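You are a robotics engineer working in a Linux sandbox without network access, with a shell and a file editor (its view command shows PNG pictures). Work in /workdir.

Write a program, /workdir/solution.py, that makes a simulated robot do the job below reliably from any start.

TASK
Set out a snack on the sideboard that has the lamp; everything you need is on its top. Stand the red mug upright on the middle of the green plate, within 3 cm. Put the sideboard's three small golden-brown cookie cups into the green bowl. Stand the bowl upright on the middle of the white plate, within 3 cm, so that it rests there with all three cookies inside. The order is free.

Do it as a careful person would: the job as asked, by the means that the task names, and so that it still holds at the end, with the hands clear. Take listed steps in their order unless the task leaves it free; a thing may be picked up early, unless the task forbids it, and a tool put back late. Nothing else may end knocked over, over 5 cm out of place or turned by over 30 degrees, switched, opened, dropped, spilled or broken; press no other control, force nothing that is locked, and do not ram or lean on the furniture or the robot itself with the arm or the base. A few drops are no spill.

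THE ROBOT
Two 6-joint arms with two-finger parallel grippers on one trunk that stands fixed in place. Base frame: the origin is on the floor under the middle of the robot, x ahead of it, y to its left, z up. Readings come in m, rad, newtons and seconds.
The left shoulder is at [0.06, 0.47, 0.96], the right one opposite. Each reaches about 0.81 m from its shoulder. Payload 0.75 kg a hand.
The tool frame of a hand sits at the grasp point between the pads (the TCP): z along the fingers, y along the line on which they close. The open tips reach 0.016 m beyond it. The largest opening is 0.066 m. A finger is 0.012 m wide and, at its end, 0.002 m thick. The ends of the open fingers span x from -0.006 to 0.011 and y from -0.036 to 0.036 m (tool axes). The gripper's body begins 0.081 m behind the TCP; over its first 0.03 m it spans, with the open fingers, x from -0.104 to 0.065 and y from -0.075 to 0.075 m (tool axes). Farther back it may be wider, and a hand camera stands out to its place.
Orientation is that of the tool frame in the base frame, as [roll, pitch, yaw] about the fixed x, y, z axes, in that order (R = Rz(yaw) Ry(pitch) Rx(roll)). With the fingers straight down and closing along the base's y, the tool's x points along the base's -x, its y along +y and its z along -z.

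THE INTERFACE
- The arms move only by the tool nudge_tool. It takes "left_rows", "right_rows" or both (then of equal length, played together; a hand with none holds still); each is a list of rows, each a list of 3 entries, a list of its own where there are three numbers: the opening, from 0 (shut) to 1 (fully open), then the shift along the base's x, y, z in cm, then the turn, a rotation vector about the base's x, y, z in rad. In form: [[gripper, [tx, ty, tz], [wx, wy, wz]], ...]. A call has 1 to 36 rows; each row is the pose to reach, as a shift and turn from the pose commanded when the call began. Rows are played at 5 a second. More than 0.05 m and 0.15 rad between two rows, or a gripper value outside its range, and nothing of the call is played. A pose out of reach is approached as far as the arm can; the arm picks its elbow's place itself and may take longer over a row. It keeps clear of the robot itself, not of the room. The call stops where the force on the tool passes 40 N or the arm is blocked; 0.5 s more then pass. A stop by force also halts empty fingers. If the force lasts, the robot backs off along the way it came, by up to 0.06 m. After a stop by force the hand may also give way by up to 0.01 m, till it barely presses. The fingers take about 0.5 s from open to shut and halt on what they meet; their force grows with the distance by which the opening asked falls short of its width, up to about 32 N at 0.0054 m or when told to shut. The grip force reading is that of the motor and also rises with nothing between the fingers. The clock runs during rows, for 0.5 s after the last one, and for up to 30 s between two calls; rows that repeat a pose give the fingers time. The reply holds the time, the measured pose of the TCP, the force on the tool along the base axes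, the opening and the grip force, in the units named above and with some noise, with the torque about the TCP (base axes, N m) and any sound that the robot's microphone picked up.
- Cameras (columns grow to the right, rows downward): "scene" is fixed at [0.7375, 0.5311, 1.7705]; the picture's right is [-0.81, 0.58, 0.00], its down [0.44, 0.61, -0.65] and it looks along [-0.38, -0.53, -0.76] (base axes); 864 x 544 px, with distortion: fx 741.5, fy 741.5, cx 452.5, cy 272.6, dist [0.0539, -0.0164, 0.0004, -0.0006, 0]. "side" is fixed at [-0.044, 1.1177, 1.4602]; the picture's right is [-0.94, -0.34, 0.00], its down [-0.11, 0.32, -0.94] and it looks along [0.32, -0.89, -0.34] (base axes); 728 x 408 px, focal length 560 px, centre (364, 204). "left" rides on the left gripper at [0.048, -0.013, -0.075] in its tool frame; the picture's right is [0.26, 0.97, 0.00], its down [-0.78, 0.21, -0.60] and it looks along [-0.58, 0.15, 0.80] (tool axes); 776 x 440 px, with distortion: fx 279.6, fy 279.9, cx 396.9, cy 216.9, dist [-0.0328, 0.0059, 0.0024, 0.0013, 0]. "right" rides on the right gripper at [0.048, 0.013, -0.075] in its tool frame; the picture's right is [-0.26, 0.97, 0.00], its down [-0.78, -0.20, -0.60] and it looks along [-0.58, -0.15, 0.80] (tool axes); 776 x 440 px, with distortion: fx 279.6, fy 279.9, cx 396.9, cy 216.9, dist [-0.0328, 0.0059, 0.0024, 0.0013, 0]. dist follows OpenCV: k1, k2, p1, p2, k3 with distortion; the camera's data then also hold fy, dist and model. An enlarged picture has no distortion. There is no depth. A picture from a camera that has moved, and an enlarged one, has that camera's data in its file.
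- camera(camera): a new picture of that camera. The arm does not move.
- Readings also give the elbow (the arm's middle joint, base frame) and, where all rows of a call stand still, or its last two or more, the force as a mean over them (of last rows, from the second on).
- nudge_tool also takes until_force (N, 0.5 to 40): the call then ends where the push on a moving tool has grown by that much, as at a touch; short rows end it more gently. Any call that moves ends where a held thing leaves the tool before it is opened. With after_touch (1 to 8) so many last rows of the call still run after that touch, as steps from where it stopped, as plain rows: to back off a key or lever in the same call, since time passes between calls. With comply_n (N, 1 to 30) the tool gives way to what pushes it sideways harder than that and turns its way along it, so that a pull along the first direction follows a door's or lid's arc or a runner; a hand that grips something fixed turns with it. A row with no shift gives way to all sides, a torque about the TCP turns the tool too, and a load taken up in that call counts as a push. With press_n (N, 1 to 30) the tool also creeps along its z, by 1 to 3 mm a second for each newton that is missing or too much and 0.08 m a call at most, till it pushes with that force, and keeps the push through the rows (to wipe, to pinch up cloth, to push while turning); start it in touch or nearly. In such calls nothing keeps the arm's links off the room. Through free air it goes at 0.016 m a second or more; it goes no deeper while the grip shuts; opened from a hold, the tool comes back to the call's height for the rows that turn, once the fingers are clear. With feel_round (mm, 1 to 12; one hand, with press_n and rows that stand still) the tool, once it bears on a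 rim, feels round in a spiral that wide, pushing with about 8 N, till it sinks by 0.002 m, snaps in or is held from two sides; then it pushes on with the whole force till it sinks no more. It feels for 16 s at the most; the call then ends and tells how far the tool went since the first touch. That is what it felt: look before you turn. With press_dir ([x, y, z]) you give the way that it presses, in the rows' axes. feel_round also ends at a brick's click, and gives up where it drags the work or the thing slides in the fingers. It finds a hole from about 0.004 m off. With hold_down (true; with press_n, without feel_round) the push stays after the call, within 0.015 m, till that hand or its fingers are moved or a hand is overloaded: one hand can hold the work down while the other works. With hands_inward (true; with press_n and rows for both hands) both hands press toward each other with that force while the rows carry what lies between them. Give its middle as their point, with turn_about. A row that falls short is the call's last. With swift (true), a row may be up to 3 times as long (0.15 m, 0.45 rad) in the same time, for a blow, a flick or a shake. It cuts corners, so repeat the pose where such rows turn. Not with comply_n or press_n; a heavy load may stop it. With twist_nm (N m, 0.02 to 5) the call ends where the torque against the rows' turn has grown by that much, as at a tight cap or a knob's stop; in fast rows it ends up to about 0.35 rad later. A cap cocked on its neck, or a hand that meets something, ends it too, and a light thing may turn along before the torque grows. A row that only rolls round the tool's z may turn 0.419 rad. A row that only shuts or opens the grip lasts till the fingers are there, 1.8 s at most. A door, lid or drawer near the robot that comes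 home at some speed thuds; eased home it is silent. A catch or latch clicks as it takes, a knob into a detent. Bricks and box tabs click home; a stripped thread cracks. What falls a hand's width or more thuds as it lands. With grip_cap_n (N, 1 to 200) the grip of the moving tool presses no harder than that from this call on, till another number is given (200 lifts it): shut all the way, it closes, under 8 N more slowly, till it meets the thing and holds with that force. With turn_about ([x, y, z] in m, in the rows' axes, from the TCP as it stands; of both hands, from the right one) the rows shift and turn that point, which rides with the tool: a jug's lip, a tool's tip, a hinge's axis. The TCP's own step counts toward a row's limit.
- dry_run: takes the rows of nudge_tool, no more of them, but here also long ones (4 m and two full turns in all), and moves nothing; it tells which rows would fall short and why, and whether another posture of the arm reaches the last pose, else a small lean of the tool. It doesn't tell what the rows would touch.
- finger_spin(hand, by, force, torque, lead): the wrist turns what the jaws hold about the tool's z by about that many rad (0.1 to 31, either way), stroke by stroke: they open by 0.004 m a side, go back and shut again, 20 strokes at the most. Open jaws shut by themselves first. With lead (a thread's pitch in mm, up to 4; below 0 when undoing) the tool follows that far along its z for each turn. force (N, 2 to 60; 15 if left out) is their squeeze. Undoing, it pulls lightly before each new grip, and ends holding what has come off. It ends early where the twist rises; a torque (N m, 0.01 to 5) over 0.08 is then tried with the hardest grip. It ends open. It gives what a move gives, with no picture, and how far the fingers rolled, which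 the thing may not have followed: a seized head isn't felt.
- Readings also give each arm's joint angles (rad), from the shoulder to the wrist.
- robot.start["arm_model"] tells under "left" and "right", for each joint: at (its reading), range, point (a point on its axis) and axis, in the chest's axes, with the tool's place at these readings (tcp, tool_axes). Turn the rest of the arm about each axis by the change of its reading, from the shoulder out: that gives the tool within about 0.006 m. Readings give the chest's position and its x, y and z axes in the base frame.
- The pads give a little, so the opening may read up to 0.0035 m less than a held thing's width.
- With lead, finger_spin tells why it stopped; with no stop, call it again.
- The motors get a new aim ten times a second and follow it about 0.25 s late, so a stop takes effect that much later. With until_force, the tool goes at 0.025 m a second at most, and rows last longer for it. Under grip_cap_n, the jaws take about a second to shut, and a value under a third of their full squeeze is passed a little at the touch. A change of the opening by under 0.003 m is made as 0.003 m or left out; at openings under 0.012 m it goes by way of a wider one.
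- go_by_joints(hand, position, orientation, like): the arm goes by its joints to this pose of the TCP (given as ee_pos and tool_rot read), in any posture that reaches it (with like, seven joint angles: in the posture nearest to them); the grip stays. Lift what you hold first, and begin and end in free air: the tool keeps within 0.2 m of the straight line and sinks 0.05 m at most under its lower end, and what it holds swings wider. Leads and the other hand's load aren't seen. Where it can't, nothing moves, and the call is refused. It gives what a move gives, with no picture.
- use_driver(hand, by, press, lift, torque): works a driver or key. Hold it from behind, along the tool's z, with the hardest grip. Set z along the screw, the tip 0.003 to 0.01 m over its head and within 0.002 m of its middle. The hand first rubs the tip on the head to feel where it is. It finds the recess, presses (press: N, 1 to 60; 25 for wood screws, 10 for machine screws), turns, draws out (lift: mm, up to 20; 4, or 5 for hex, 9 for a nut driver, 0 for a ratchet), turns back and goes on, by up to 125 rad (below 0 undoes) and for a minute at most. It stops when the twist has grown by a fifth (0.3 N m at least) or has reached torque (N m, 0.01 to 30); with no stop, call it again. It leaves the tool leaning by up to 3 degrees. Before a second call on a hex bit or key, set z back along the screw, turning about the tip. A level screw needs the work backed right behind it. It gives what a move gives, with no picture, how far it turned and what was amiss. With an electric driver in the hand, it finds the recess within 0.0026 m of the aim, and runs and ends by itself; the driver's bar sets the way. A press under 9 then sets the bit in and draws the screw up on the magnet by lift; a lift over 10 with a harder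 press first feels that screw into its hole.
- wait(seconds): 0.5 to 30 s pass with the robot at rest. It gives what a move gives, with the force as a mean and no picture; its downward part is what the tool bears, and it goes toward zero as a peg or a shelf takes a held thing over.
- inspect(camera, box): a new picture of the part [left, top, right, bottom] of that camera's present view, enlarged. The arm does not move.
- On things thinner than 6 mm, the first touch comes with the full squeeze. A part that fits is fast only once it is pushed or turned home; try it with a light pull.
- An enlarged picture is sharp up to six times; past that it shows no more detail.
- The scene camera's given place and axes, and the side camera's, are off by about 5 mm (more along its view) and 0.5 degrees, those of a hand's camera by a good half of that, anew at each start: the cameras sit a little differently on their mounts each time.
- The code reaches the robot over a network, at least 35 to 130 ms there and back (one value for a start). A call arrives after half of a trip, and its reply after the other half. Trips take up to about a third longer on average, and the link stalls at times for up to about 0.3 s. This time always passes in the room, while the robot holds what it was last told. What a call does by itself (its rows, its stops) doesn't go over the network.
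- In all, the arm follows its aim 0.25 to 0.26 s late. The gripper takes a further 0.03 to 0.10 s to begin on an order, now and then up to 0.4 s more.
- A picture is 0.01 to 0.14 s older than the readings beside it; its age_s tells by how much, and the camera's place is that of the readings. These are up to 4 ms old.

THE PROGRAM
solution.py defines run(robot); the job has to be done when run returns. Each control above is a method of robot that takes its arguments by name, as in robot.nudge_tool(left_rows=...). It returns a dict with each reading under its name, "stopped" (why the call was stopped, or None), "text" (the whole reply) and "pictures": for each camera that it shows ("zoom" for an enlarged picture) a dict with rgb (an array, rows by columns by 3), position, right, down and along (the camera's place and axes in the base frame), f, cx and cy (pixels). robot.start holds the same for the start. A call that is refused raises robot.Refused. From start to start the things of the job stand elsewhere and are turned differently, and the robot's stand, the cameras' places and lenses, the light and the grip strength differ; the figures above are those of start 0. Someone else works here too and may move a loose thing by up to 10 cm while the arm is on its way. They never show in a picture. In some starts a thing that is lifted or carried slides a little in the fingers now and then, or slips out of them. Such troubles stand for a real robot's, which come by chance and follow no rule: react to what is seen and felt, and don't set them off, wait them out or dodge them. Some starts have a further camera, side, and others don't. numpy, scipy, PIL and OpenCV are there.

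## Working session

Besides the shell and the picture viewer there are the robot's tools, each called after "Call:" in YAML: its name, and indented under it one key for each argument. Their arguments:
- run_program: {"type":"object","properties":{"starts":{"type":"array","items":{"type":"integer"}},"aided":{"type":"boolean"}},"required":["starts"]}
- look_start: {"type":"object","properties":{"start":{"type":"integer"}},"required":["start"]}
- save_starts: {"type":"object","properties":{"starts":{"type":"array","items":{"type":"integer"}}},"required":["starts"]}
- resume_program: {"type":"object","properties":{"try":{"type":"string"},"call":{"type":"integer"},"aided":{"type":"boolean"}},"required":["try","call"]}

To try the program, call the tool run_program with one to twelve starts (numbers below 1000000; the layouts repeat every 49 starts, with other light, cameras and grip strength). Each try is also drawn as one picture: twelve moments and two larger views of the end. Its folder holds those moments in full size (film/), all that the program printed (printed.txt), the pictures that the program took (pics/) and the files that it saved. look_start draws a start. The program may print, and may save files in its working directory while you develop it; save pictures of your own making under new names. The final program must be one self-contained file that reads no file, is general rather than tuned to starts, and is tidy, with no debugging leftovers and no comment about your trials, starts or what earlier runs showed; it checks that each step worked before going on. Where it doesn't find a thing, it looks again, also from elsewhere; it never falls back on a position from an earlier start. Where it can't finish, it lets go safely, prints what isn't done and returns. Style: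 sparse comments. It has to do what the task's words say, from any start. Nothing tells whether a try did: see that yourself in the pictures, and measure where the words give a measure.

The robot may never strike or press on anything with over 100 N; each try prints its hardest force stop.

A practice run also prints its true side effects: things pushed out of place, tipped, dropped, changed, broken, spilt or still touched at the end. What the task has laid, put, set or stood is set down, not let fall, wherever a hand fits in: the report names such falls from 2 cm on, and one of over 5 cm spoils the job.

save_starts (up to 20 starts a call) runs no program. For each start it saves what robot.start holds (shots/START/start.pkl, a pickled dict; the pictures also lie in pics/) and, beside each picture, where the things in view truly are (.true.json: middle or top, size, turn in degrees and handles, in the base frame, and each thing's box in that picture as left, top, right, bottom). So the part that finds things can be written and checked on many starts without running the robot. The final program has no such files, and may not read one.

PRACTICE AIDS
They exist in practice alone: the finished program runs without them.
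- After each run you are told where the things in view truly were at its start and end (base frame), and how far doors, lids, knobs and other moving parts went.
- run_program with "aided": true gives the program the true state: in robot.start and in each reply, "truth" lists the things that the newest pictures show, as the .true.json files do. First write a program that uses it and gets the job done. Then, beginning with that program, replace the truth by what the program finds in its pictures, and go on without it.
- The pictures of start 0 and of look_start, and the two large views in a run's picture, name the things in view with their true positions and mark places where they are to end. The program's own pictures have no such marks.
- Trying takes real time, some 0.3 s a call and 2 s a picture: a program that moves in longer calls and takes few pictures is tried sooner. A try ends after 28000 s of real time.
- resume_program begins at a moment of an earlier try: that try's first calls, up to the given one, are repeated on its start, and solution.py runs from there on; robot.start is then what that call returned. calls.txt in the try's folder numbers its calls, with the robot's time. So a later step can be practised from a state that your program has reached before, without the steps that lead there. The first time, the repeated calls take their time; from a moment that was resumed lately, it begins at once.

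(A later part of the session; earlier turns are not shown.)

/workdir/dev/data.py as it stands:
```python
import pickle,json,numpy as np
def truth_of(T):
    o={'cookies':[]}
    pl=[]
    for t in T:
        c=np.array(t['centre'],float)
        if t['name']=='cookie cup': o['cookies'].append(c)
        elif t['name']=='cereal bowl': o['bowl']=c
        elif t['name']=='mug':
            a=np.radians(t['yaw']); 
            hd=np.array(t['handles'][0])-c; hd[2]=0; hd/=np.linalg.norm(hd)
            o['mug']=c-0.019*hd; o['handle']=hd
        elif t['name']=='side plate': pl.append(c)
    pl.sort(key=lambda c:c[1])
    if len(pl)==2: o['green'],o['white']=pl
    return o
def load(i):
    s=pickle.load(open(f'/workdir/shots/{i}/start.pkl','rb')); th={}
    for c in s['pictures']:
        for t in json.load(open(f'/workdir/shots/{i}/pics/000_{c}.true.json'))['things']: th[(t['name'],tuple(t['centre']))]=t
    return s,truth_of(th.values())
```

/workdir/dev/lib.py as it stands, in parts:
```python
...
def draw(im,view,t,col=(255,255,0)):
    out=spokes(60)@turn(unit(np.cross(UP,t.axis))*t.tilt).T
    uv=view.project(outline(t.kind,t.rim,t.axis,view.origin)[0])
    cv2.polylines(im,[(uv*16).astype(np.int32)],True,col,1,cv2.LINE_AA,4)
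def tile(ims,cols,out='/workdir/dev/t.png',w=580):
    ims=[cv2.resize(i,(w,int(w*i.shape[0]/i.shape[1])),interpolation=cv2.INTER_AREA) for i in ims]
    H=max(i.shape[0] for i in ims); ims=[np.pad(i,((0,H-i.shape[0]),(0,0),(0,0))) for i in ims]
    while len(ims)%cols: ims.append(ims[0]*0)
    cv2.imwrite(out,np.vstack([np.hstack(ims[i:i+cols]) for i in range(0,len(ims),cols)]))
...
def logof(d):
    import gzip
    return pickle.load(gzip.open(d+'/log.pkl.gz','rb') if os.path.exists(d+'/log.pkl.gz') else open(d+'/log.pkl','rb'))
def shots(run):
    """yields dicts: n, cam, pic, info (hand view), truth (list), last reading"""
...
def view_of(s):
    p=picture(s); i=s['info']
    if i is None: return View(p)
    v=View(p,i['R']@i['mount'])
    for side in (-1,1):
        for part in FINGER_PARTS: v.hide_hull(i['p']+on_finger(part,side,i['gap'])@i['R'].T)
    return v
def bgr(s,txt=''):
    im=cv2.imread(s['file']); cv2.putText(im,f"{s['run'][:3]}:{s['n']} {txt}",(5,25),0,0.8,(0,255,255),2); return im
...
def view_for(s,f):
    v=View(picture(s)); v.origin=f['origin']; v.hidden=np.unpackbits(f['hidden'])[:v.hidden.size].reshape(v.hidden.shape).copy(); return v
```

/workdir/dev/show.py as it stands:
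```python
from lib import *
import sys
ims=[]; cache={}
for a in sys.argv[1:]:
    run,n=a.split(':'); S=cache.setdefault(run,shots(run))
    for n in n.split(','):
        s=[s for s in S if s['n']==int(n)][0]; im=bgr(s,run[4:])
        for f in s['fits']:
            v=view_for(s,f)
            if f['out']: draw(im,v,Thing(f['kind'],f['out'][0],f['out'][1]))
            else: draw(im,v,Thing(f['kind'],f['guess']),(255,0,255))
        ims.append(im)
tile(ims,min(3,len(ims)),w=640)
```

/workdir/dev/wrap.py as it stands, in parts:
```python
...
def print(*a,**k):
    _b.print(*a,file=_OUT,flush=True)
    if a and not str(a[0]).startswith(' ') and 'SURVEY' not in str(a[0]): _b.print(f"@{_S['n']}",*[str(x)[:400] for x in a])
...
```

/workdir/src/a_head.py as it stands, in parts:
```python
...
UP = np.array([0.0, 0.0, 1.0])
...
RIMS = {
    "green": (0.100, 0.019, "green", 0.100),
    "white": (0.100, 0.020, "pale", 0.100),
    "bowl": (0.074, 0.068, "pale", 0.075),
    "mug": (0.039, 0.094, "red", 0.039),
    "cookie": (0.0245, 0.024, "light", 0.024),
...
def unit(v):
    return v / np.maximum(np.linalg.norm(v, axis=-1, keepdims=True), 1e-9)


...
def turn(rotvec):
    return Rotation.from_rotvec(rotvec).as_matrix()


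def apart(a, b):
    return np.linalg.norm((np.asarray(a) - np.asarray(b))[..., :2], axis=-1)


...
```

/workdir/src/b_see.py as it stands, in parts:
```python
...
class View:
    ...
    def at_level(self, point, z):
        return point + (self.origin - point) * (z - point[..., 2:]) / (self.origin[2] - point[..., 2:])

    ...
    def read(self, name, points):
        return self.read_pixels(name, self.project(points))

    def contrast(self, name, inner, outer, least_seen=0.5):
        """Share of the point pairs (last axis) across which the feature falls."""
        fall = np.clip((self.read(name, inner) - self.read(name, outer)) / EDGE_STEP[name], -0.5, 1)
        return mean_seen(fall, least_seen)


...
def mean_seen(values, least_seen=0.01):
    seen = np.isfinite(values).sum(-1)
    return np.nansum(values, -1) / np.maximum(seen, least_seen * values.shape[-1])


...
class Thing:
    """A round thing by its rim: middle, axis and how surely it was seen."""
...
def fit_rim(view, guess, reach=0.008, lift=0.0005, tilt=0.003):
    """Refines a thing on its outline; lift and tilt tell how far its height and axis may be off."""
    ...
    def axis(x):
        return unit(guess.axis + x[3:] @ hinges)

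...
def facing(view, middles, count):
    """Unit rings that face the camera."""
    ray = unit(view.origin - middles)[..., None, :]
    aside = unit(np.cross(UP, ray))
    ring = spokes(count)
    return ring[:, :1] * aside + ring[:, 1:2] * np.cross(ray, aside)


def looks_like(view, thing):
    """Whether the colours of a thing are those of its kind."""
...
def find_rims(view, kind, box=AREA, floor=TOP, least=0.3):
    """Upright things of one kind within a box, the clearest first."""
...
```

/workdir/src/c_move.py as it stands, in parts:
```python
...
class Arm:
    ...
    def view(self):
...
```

```bash
cd /workdir; awk '/^  8[6-9] look bowl/{f=1} f' runs/010_start17/log.txt | cut -c1-150 | head -40; echo; awk '/grip \(0, 200\)/{c++} c>=2' runs/010_start18/log.txt | cut -c1-150 | head -26;  echo; awk '/grip \(0, 200\)/{c++} c>=2' runs/010_start13/log.txt | cut -c1-150 | head -26; cd dev; python3 show.py 010_start13:82,108,110 010_start15:129 010_start17:94 010_start13:9
```

```text
  87 look bowl[335 7 970] tr0.80 tl0 e[-8 -10 2]/0 mt0.94
   88 137s l mv[253 28 993] e[-1 -0 0] F[-0 -2 6] g29.9
  89 look bowl[334 8 970] tr0.83 tl0 e[-9 -9 2]/0 mt0.94
   90 139s l mv[269 26 954] e[2 2 -4] F[0 -4 5] g29.9
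  91 grip (0, 200) g8.4 f33.8 at[271 29 949]
      ~92 cookie cup [327 32 942] tilt 25 d17
      ~92 cereal bowl [328 13 945] tilt 26 d18
      ~92 cookie cup [327 -16 945] tilt 36 d14
      ~92 cookie cup [364 8 939] tilt 28 d14
   92 142s l mv[271 29 988] e[1 -5 3] F[-1 0 -8] g18.8
      ~93 cookie cup [572 77 965] tilt 3 d221
      ~93 cereal bowl [564 61 971] tilt 3 d242
      ~93 cookie cup [550 36 974] tilt 32 d191
      ~93 cookie cup [594 42 980] tilt 2 d236
   93 146s l mv[514 106 988] e[1 2 6] F[-20 15 -10] g9.0
  94 fit bowl[562 61 1016] -> bowl[565 37 1016] tr0.94 tl3 e[1 -24 11]/3
  94 fit white[561 59 920] -> white[557 57 920] tr1.00 tl1 e[-3 -13 0]/1
  held bowl[564 43 1011] tr0.94 tl3 e[0 -18 6]/3 foot[560 43 943]
      ~95 cookie cup [567 95 940] tilt 4 d31
      ~95 cereal bowl [558 78 946] tilt 4 d31
      ~95 cookie cup [544 53 948] tilt 32 d32
      ~95 cookie cup [589 59 954] tilt 2 d27
   95 148s l mv[511 123 975] e[-1 3 -5] F[22 -16 -1] g9.0
   96 149s l mv[511 123 963] e[-0 1 3] F[20 -14 0] g9.0
  100 lower [945 8] True at[512 122 961]
  101 grip (0.42,) g27.8 f0.2 at[511 122 960]
   102 155s l mv[495 135 1011] e[4 -2 2] F[-1 -1 -8] g27.8
   103 156s l mv[500 133 1040] e[-0 0 1] F[-1 -1 -9] g65.8
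   104 162s l mv[503 102 1060] e[-2 -1 -0] F[-20 17 -10] g65.8
  105 look bowl[561 71 977] tr1.00 tl0 e[1 -4 2]/1 mt0.94
  105 content 475 filled 3
  handle [0 0 0]
   106 167s l mv[267 313 1090] e[-3 1 12] F[9 -8 6] g65.8
  108 fit bowl[556 68 974] -> bowl[558 63 974] tr1.00 tl0 e[-2 -12 -1]/1
  109 fit mug[305 -165 994] -> mug[302 -162 994] tr0.82 tl1 e[-7 -6 0]/0
  110 fit green[544 -148 919] -> green[545 -147 919] tr1.00 tl0 e[-5 -12 0]/0
  111 fit white[556 56 920] -> white[557 57 920] tr1.00 tl1 e[-2 -13 0]/1
111 SURVEY bias[-1 -2] bowl[558 63 974] tr1.00 tl0 e[-2 -12 -1]/1 | mug[302 -162 994] tr0.82 tl1 e[-7 -6 0]/0 | green[545 -147 919] tr1.00 tl0 e[-5 -1
   112 174s r mv[256 -160 1061] e[2 -3 -2] F[-5 -11 -5] g29.0
  113 look mug[310 -161 993] tr0.80 tl0 e[1 -5 -1]/0 mt0.86 handle[-0 -100] v0.41

  117 grip (0, 200) g6.6 f21.2 at[268 -119 978]
      ~118 mug [300 -143 990] tilt 12 d45
   118 181s r mv[268 -119 1017] e[2 3 9] F[1 0 -13] g5.3
      ~119 mug [555 -138 976] tilt 11 d255
   119 185s r mv[538 -97 1017] e[0 -2 -5] F[-22 -17 -11] g5.3
  120 fit mug[556 -130 1028] -> mug[554 -129 1028] tr0.72 tl6 e[-7 -10 5]/11
  120 fit green[556 -128 919] -> green[555 -129 919] tr1.00 tl1 e[5 6 0]/0
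  held mug[553 -131 1029] tr0.72 tl6 e[-8 -11 6]/11 foot[562 -129 936]
      ~121 mug [552 -130 970] tilt 11 d11
   121 186s r mv[534 -92 1004] e[0 2 2] F[-21 -19 -11] g5.3
      ~122 mug [551 -133 957] tilt 10 d13
   122 188s r mv[534 -92 992] e[1 -1 0] F[22 19 4] g5.3
  125 lower [974 8] True at[535 -94 991]
      ~126 mug [558 -127 954] tilt 0 d9
  126 grip (0.42,) g28.3 f0.0 at[535 -93 990]
   127 193s r mv[518 -105 1041] e[4 1 12] F[2 0 -8] g28.0
  handle [-38 -92 0]
   128 200s r mv[274 -617 1090] e[-1 -2 3] F[-7 6 -10] g28.0
  130 fit bowl[563 71 974] -> bowl[563 70 974] tr0.98 tl1 e[6 8 -1]/1
  131 fit mug[570 -95 1000] -> mug[565 -102 1000] tr0.91 tl1 e[6 6 -1]/0
  132 fit green[556 -128 919] -> green[555 -129 919] tr1.00 tl1 e[5 6 0]/0
  133 fit white[564 72 920] -> white[565 77 920] tr1.00 tl1 e[5 7 0]/1
133 SURVEY bias[3 -1] bowl[563 70 974] tr0.98 tl1 e[6 8 -1]/1 | mug[565 -102 1000] tr0.91 tl1 e[6 6 -1]/0 | green[555 -129 919] tr1.00 tl1 e[5 6 0]/0 
   134 211s r mv[517 -91 1065] e[-1 -0 -8] F[-19 -16 -9] g28.0
  135 look mug[565 -113 998] tr0.83 tl0 e[5 -5 -3]/0 mt0.88 handle[-13 -99] v0.49
   136 213s r mv[531 -92 1024] e[-0 -1 -0] F[-19 -16 -7] g28.0

  163 grip (0, 200) g6.3 f31.1 at[276 -98 979]
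      ~164 mug [313 -125 990] tilt 10 d46
   164 241s r mv[276 -98 1018] e[4 5 6] F[2 4 -12] g4.6
      ~165 mug [548 -148 979] tilt 10 d236
   165 245s r mv[530 -100 1018] e[-1 -4 -5] F[-20 -16 -10] g4.6
  166 fit mug[547 -134 1028] -> None
  166 fit green[548 -130 919] -> green[548 -130 919] tr1.00 tl0 e[-2 5 0]/0
  held mug[548 -134 1027] tr1.00 tl1 e[-4 -5 1]/10 foot[548 -133 933]
      ~167 mug [552 -137 973] tilt 10 d12
   167 246s r mv[531 -93 1005] e[1 -0 2] F[-19 -17 -8] g4.6
      ~168 mug [550 -137 958] tilt 9 d15
   168 248s r mv[531 -93 993] e[-1 1 -1] F[1 1 4] g4.6
  172 lower [975 8] True at[530 -87 986]
      ~173 mug [554 -126 954] tilt 2 d7
  173 grip (0.42,) g27.6 f0.2 at[531 -90 980]
   174 253s r mv[516 -101 1032] e[1 4 3] F[3 1 -8] g27.6
  handle [-38 -92 0]
   175 261s r mv[275 -617 1090] e[-2 -1 2] F[-7 7 -8] g27.6
  177 fit bowl[561 70 974] -> bowl[561 69 974] tr0.98 tl1 e[-2 1 -1]/1
  178 fit mug[555 -100 1000] -> mug[549 -104 1000] tr0.91 tl1 e[1 4 -1]/0
  179 fit green[548 -132 919] -> green[549 -131 919] tr1.00 tl0 e[-1 4 0]/0
  180 fit white[556 72 920] -> white[558 71 920] tr1.00 tl1 e[-2 1 0]/1
180 SURVEY bias[12 20] bowl[561 69 974] tr0.98 tl1 e[-2 1 -1]/1 | mug[549 -104 1000] tr0.91 tl1 e[1 4 -1]/0 | green[549 -131 919] tr1.00 tl0 e[-1 4 0]
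   181 271s r mv[503 -93 1065] e[-0 -2 -4] F[-17 -16 -9] g27.6
  182 look mug[553 -110 1001] tr0.85 tl0 e[5 -2 0]/0 mt0.89 handle[13 -99] v0.46
   183 273s r mv[520 -89 1027] e[-1 -0 -1] F[-15 -12 -4] g27.6
```

View /workdir/dev/t.png

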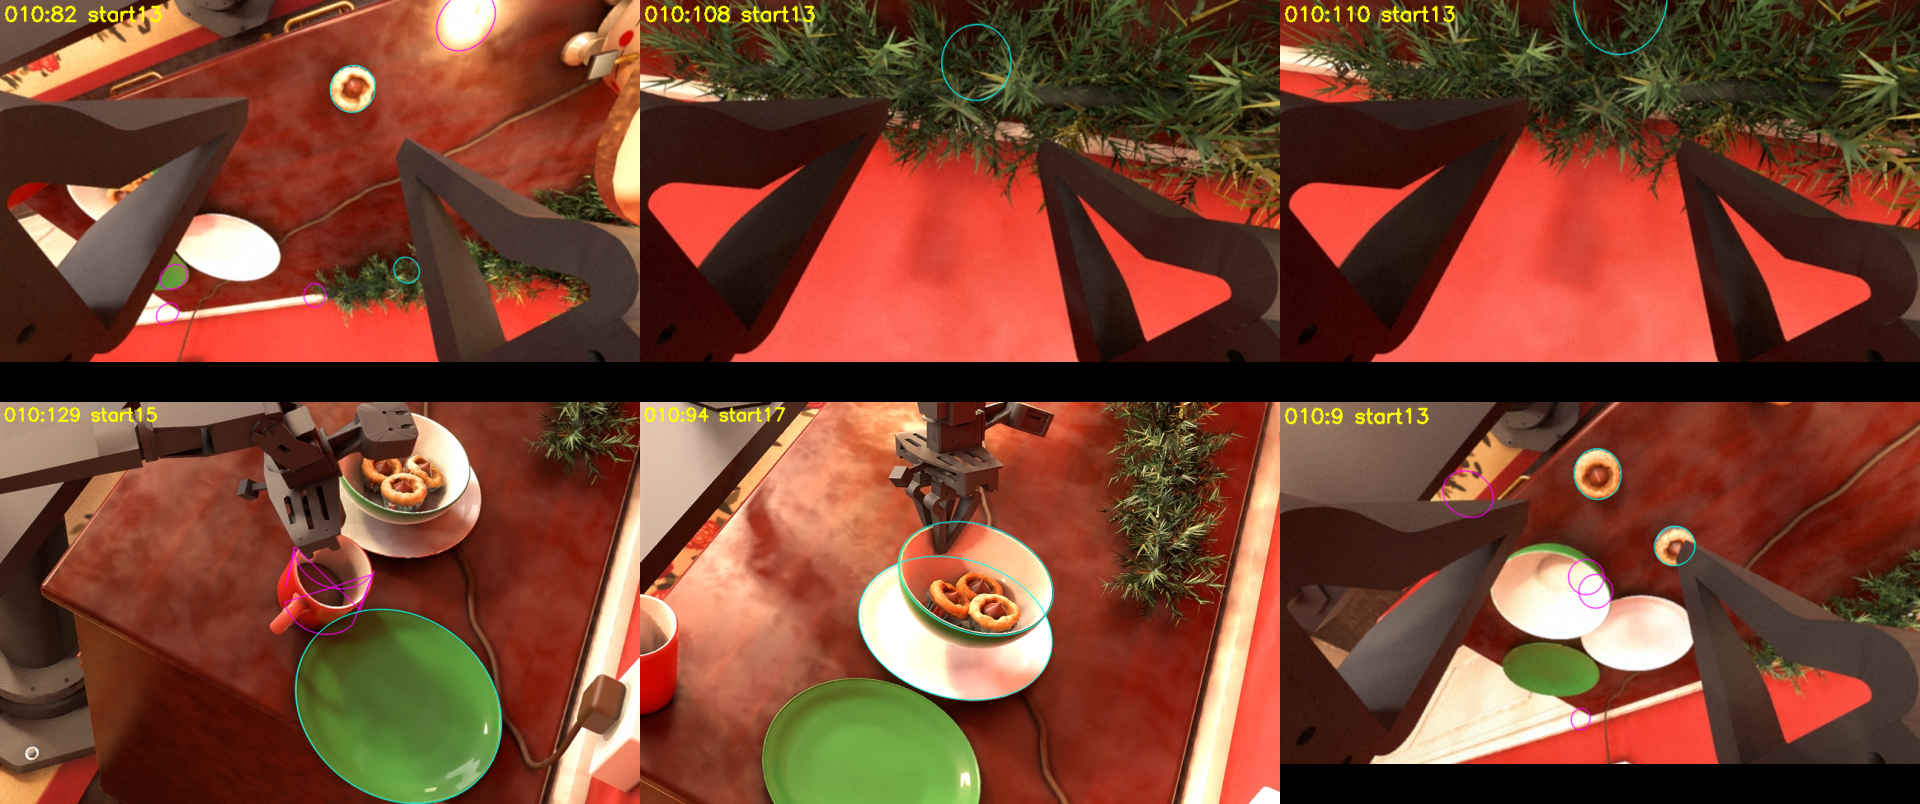

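```bash
cd /workdir/dev; cat > ck.py <<'E'
from lib import *
import sys
from multiprocessing import Pool
def feats(view,th):
    face = th.rim + np.concatenate([size * facing(view, th.rim, 24) for size in (0.006, 0.012, 0.018)])
    out=facing(view,th.rim,24); ins=th.rim+0.019*out; o=th.rim+0.031*out
    return dict(gold=mean_seen(view.read('gold',face)),std=np.nanstd(view.read('light',face)),green=mean_seen(view.read('green',face)),
      ball=view.contrast('light',ins,o),seen=np.isfinite(view.read('light',ins)).mean(),ogreen=mean_seen(view.read('green',o)),ogold=mean_seen(view.read('gold',o)))
def job(d):
    R=[]
    for s in shots(d):
        if s['cam']!='left' or not s['info'] or s['info']['load'] or not any(f['kind']=='cookie' for f in s['fits']): continue
        f=s['fits'][0]; v=view_for(s,f); T=truth_of(s['truth'])
        for g in find_rims(v,'cookie',least=0.35):
            o=fit_rim(v,g,0.008,0.007,0.003)
            if o.trust<0.7: continue
            p=v.at_level(o.rim,0.924); true=any(apart(p,c)<0.035 for c in T['cookies'])
            R.append(dict(run=s['run'],n=s['n'],true=true,p=p,score=g.trust,trust=o.trust,dz=o.rim[2]-0.924,ok=looks_like(v,o),**feats(v,o)))
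    return R
if __name__=='__main__':
    D=sorted(d for r in sys.argv[1:] for d in glob.glob(f'/workdir/runs/{r}*'))
    R=sum(Pool(2).map(job,D),[]); pickle.dump(R,open('ck.pkl','wb'))
    for t in (True,False):
        X=[r for r in R if r['true']==t and (t or r['ok'])]; print(t,len(X))
        for k in ('score','trust','gold','std','green','ball','seen','ogreen','ogold'): print('  ',k,np.round(np.nanpercentile([r[k] for r in X],[0,2,10,50,90,98,100]),2).tolist())
E
time python3 ck.py 009 010
```

```text
True 235
   score [0.44, 0.6, 0.85, 0.98, 1.0, 1.0, 1.0]
   trust [0.83, 0.87, 0.94, 1.0, 1.0, 1.0, 1.0]
   gold [0.4, 0.43, 0.55, 0.63, 0.73, 0.81, 0.95]
   std [0.18, 0.31, 0.37, 0.44, 0.5, 0.55, 0.59]
   green [-0.39, -0.37, -0.3, -0.25, -0.19, -0.13, -0.07]
   ball [0.46, 0.67, 0.92, 1.0, 1.0, 1.0, 1.0]
   seen [0.25, 0.33, 0.54, 1.0, 1.0, 1.0, 1.0]
   ogreen [-0.59, -0.57, -0.52, -0.48, -0.44, -0.39, -0.35]
   ogold [0.0, 0.0, 0.0, 0.02, 0.11, 0.26, 0.37]
False 59
   score [0.37, 0.38, 0.41, 0.5, 0.59, 0.67, 0.69]
   trust [0.7, 0.7, 0.71, 0.74, 0.85, 0.9, 0.93]
   gold [0.17, 0.22, 0.41, 0.83, 0.97, 1.0, 1.0]
   std [0.12, 0.13, 0.18, 0.29, 0.44, 0.53, 0.66]
   green [-0.35, -0.34, -0.3, -0.09, 0.02, 0.04, 0.08]
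   ball [-0.28, -0.13, 0.23, 0.47, 0.69, 0.89, 0.99]
   seen [0.25, 0.29, 0.33, 0.54, 1.0, 1.0, 1.0]
   ogreen [-0.47, -0.45, -0.38, -0.24, -0.07, -0.03, -0.01]
   ogold [0.16, 0.21, 0.3, 0.56, 0.82, 0.93, 0.97]
real	2m25.538s
user	4m8.364s
sys	0m18.260s
```

```bash
cd /workdir/dev; python3 - <<'E'
import pickle,numpy as np
R=pickle.load(open('ck.pkl','rb'))
for r in R:
    k=r['ogreen']<-0.25 and r['ball']>0.45 and r['green']<-0.03 and r['trust']>0.72 and r['ok']
    if k!=r['true'] : print(r['true'],r['run'],r['n'],(r['p']*1000).astype(int),{k:round(float(v),2) for k,v in r.items() if k not in('run','n','true','p','ok')})
print(sorted((round(r['ball'],2),round(r['seen'],2),r['run'],r['n']) for r in R if r['true'])[:8])
E
cat > t14.py <<'E'
from lib import *
def find_held(view, thing, pinch):
    hinge = unit(np.cross(UP, thing.rim - pinch)); fits=[]
    for slide, sag in itertools.product((0, 0.01, 0.02, 0.03), (0, 0.15, 0.3)):
        swing = turn(sag * hinge)
        guess = Thing(thing.kind, pinch + swing @ (thing.rim - pinch - slide * thing.axis), swing @ thing.axis)
        f=fit_rim(view, guess, 0.006, 0.006, 0.08); fits.append(f)
        print('   ',slide,sag,(f.rim-thing.rim)*1000,np.degrees(f.axis[:2]),round(f.trust,2))
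    return max(fits,key=lambda f:f.trust)
ims=[]
for run in ('008_start2','008_start3'):
    d=glob.glob('/workdir/runs/'+run)[0]; L=logof(d)
    for s in shots(run):
        if s['info'] and s['info']['load']>1:
            i=s['info']; kind='bowl' if i['hand']=='left' else 'mug'; v=view_of(s); T=truth_of(s['truth'])
            th=Thing(kind,T[kind]+RIMS[kind][1]/2*UP); print(run,kind,[t['tilt'] for t in s['truth'] if kind in t['name']])
            f=find_held(v,th,i['p']); im=bgr(s); im[v.hidden>0]//=2; draw(im,v,f); ims.append(im)
tile(ims,2,w=776)
E
python3 t14.py
```

```text
False 010_start10 58 [635 419 924] {'score': 0.44, 'trust': 0.77, 'dz': -0.0, 'gold': 0.9, 'std': 0.24, 'green': -0.09, 'ball': 0.47, 'seen': 0.46, 'ogreen': -0.29, 'ogold': 0.49}
False 010_start13 23 [240  46 924] {'score': 0.54, 'trust': 0.74, 'dz': 0.0, 'gold': 1.0, 'std': 0.28, 'green': -0.17, 'ball': 0.6, 'seen': 0.38, 'ogreen': -0.36, 'ogold': 0.36}
False 010_start13 50 [250 186 924] {'score': 0.49, 'trust': 0.84, 'dz': 0.0, 'gold': 0.64, 'std': 0.54, 'green': -0.29, 'ball': 0.55, 'seen': 0.42, 'ogreen': -0.37, 'ogold': 0.31}
False 010_start13 113 [718 367 924] {'score': 0.45, 'trust': 0.73, 'dz': -0.0, 'gold': 0.46, 'std': 0.34, 'green': -0.25, 'ball': 0.47, 'seen': 1.0, 'ogreen': -0.27, 'ogold': 0.49}
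False 010_start14 14 [420 441 924] {'score': 0.52, 'trust': 0.82, 'dz': -0.0, 'gold': 0.68, 'std': 0.42, 'green': -0.3, 'ball': 0.77, 'seen': 0.62, 'ogreen': -0.32, 'ogold': 0.21}
False 010_start14 65 [683 592 924] {'score': 0.58, 'trust': 0.74, 'dz': -0.0, 'gold': 0.92, 'std': 0.29, 'green': -0.12, 'ball': 0.74, 'seen': 0.58, 'ogreen': -0.33, 'ogold': 0.4}
False 010_start16 12 [285  20 924] {'score': 0.65, 'trust': 0.75, 'dz': -0.0, 'gold': 0.92, 'std': 0.27, 'green': -0.19, 'ball': 0.46, 'seen': 0.29, 'ogreen': -0.38, 'ogold': 0.32}
False 010_start16 14 [382  25 924] {'score': 0.49, 'trust': 0.88, 'dz': 0.0, 'gold': 0.81, 'std': 0.21, 'green': -0.05, 'ball': 0.51, 'seen': 0.29, 'ogreen': -0.29, 'ogold': 0.16}
False 010_start17 60 [255 169 924] {'score': 0.5, 'trust': 0.77, 'dz': 0.0, 'gold': 0.66, 'std': 0.66, 'green': -0.3, 'ball': 0.55, 'seen': 0.46, 'ogreen': -0.36, 'ogold': 0.33}
False 010_start20 9 [241  39 924] {'score': 0.69, 'trust': 0.74, 'dz': 0.0, 'gold': 0.99, 'std': 0.15, 'green': -0.15, 'ball': 0.69, 'seen': 0.5, 'ogreen': -0.33, 'ogold': 0.51}
False 010_start20 34 [719 482 924] {'score': 0.39, 'trust': 0.74, 'dz': 0.0, 'gold': 0.98, 'std': 0.2, 'green': -0.07, 'ball': 0.46, 'seen': 0.33, 'ogreen': -0.4, 'ogold': 0.33}
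False 010_start21 36 [272 146 924] {'score': 0.48, 'trust': 0.77, 'dz': -0.0, 'gold': 0.86, 'std': 0.32, 'green': -0.21, 'ball': 0.49, 'seen': 0.46, 'ogreen': -0.38, 'ogold': 0.5}
False 010_start21 36 [271 174 924] {'score': 0.54, 'trust': 0.75, 'dz': -0.0, 'gold': 0.94, 'std': 0.38, 'green': -0.2, 'ball': 0.63, 'seen': 0.38, 'ogreen': -0.47, 'ogold': 0.3}
[(np.float64(0.46), np.float64(0.25), '009_start5', 34), (np.float64(0.53), np.float64(0.71), '010_start12', 14), (np.float64(0.62), np.float64(0.88), '009_start5', 14), (np.float64(0.67), np.float64(0.33), '009_start8', 61), (np.float64(0.67), np.float64(0.33), '010_start15', 62), (np.float64(0.67), np.float64(0.33), '010_start16', 14), (np.float64(0.67), np.float64(0.33), '010_start17', 12), (np.float64(0.67), np.float64(0.33), '010_start19', 12)]
008_start2 bowl [1]
    0 0 [-13.3   7.7  -1.5] [0.3 0.7] 0.63
    0 0.15 [  2.   -1.4 -10.6] [ 7.1 -4.8] 0.0
    0 0.3 [  3.6  -3.9 -21.1] [13.9 -8.9] 0.0
    0.01 0 [-1.2 -2.4 -7.8] [-1.4 -0.5] 0.94
    0.01 0.15 [ -1.7   2.5 -22.2] [ 9.2 -6.6] 0.38
    0.01 0.3 [ -1.4   2.1 -30.1] [13.2 -7. ] 0.49
    0.02 0 [  3.1  -3.7 -19.5] [ 0.5 -0.1] 0.31
    0.02 0.15 [  3.1  -1.  -29.8] [ 7.6 -4.4] 0.42
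    0.02 0.3 [  1.2   5.3 -41. ] [ 16.2 -10. ] 0.52
    0.03 0 [  0.   0. -30.] [0. 0.] 0.0
    0.03 0.15 [ -7.5 -14.2 -40.3] [ 7.2 -4.5] 0.0
    0.03 0.3 [  3.   -3.7 -49.7] [ 14.1 -10.4] 0.36
008_start2 mug [7]
    0 0 [ 4.7 -2.9 -4.2] [-0.1  0. ] 0.61
    0 0.15 [11.2 -6.7 -6.9] [ 4.2 -3.3] 0.6
    0 0.3 [-11.6   3.3  -6.3] [10.4 -8. ] 0.63
    0.01 0 [ 3.5 -2.9 -9.4] [-2.5 -0.3] 0.74
    0.01 0.15 [ 10.7  -7.  -15.8] [ 5.5 -4.7] 0.52
    0.01 0.3 [  5.6  -5.2 -19.3] [ 10.5 -12.8] 0.0
    0.02 0 [  4.   -3.2 -12. ] [-3.  -0.6] 0.61
    0.02 0.15 [ 17.4  -9.9 -19. ] [ 5.1 -5.4] 0.74
    0.02 0.3 [ -0.5   0.7 -29.3] [ 10.4 -13.4] 0.0
    0.03 0 [ -0.2  -4.8 -31. ] [-2.6 -0.2] 0.37
    0.03 0.15 [ -5.9  -2.  -33.6] [ 4.4 -9.1] 0.0
    0.03 0.3 [ -6.    4.6 -36.5] [ 11.9 -13.5] 0.0
008_start3 bowl [6]
    0 0 [6.  5.1 0.6] [-2.4  2.4] 0.76
    0 0.15 [  1.4  -1.  -11.3] [ 7.  -4.9] 0.0
    0 0.3 [  5.1  13.  -23. ] [ 13.6 -10.1] 0.28
    0.01 0 [  0.   0. -10.] [0. 0.] 0.0
    0.01 0.15 [ -4.4  -2.2 -21.7] [ 7.2 -3.9] 0.45
    0.01 0.3 [ -4.2   0.6 -30.4] [12.  -7.2] 0.59
    0.02 0 [ -1.5  -4.  -22.1] [ 3.  -0.7] 0.42
    0.02 0.15 [ -0.8   0.4 -31.9] [ 8.3 -7.4] 0.66
    0.02 0.3 [ -2.5   3.7 -42. ] [ 15.7 -10.4] 0.69
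    0.03 0 [  2.6  -4.4 -27.6] [-0.2  0.8] 0.49
    0.03 0.15 [-10.2  -9.4 -41.2] [ 7.1 -4.5] 0.0
    0.03 0.3 [  7.    8.6 -52.6] [ 11.8 -11.2] 0.46
008_start3 mug [7]
    0 0 [-1.  -5.2 -3.8] [ 0.2 -0.9] 0.61
    0 0.15 [ 9.6 -6.1 -8.4] [ 5.1 -4.2] 0.34
    0 0.3 [ -9.6   1.9 -11.6] [10.8 -8.9] 0.46
    0.01 0 [ -0.9  -6.4 -10.7] [-0.9 -2.1] 0.85
    0.01 0.15 [ -6.5   0.5 -12.2] [ 7.6 -7.3] 0.45
    0.01 0.3 [ -5.5   1.1 -16. ] [12.3 -7.5] 0.52
    0.02 0 [  4.2  -3.  -17.8] [-0.1 -1.3] 0.68
    0.02 0.15 [ -6.8   1.5 -20.3] [ 9.  -7.2] 0.28
    0.02 0.3 [ -0.9   0.9 -30.4] [ 12. -12.] 0.0
    0.03 0 [  2.5  -2.4 -25.9] [-3.1 -1.2] 0.51
    0.03 0.15 [ -1.2   1.2 -35.2] [ 6.  -6.1] 0.0
    0.03 0.3 [ -3.   3. -40.] [ 12. -12.] 0.0
```

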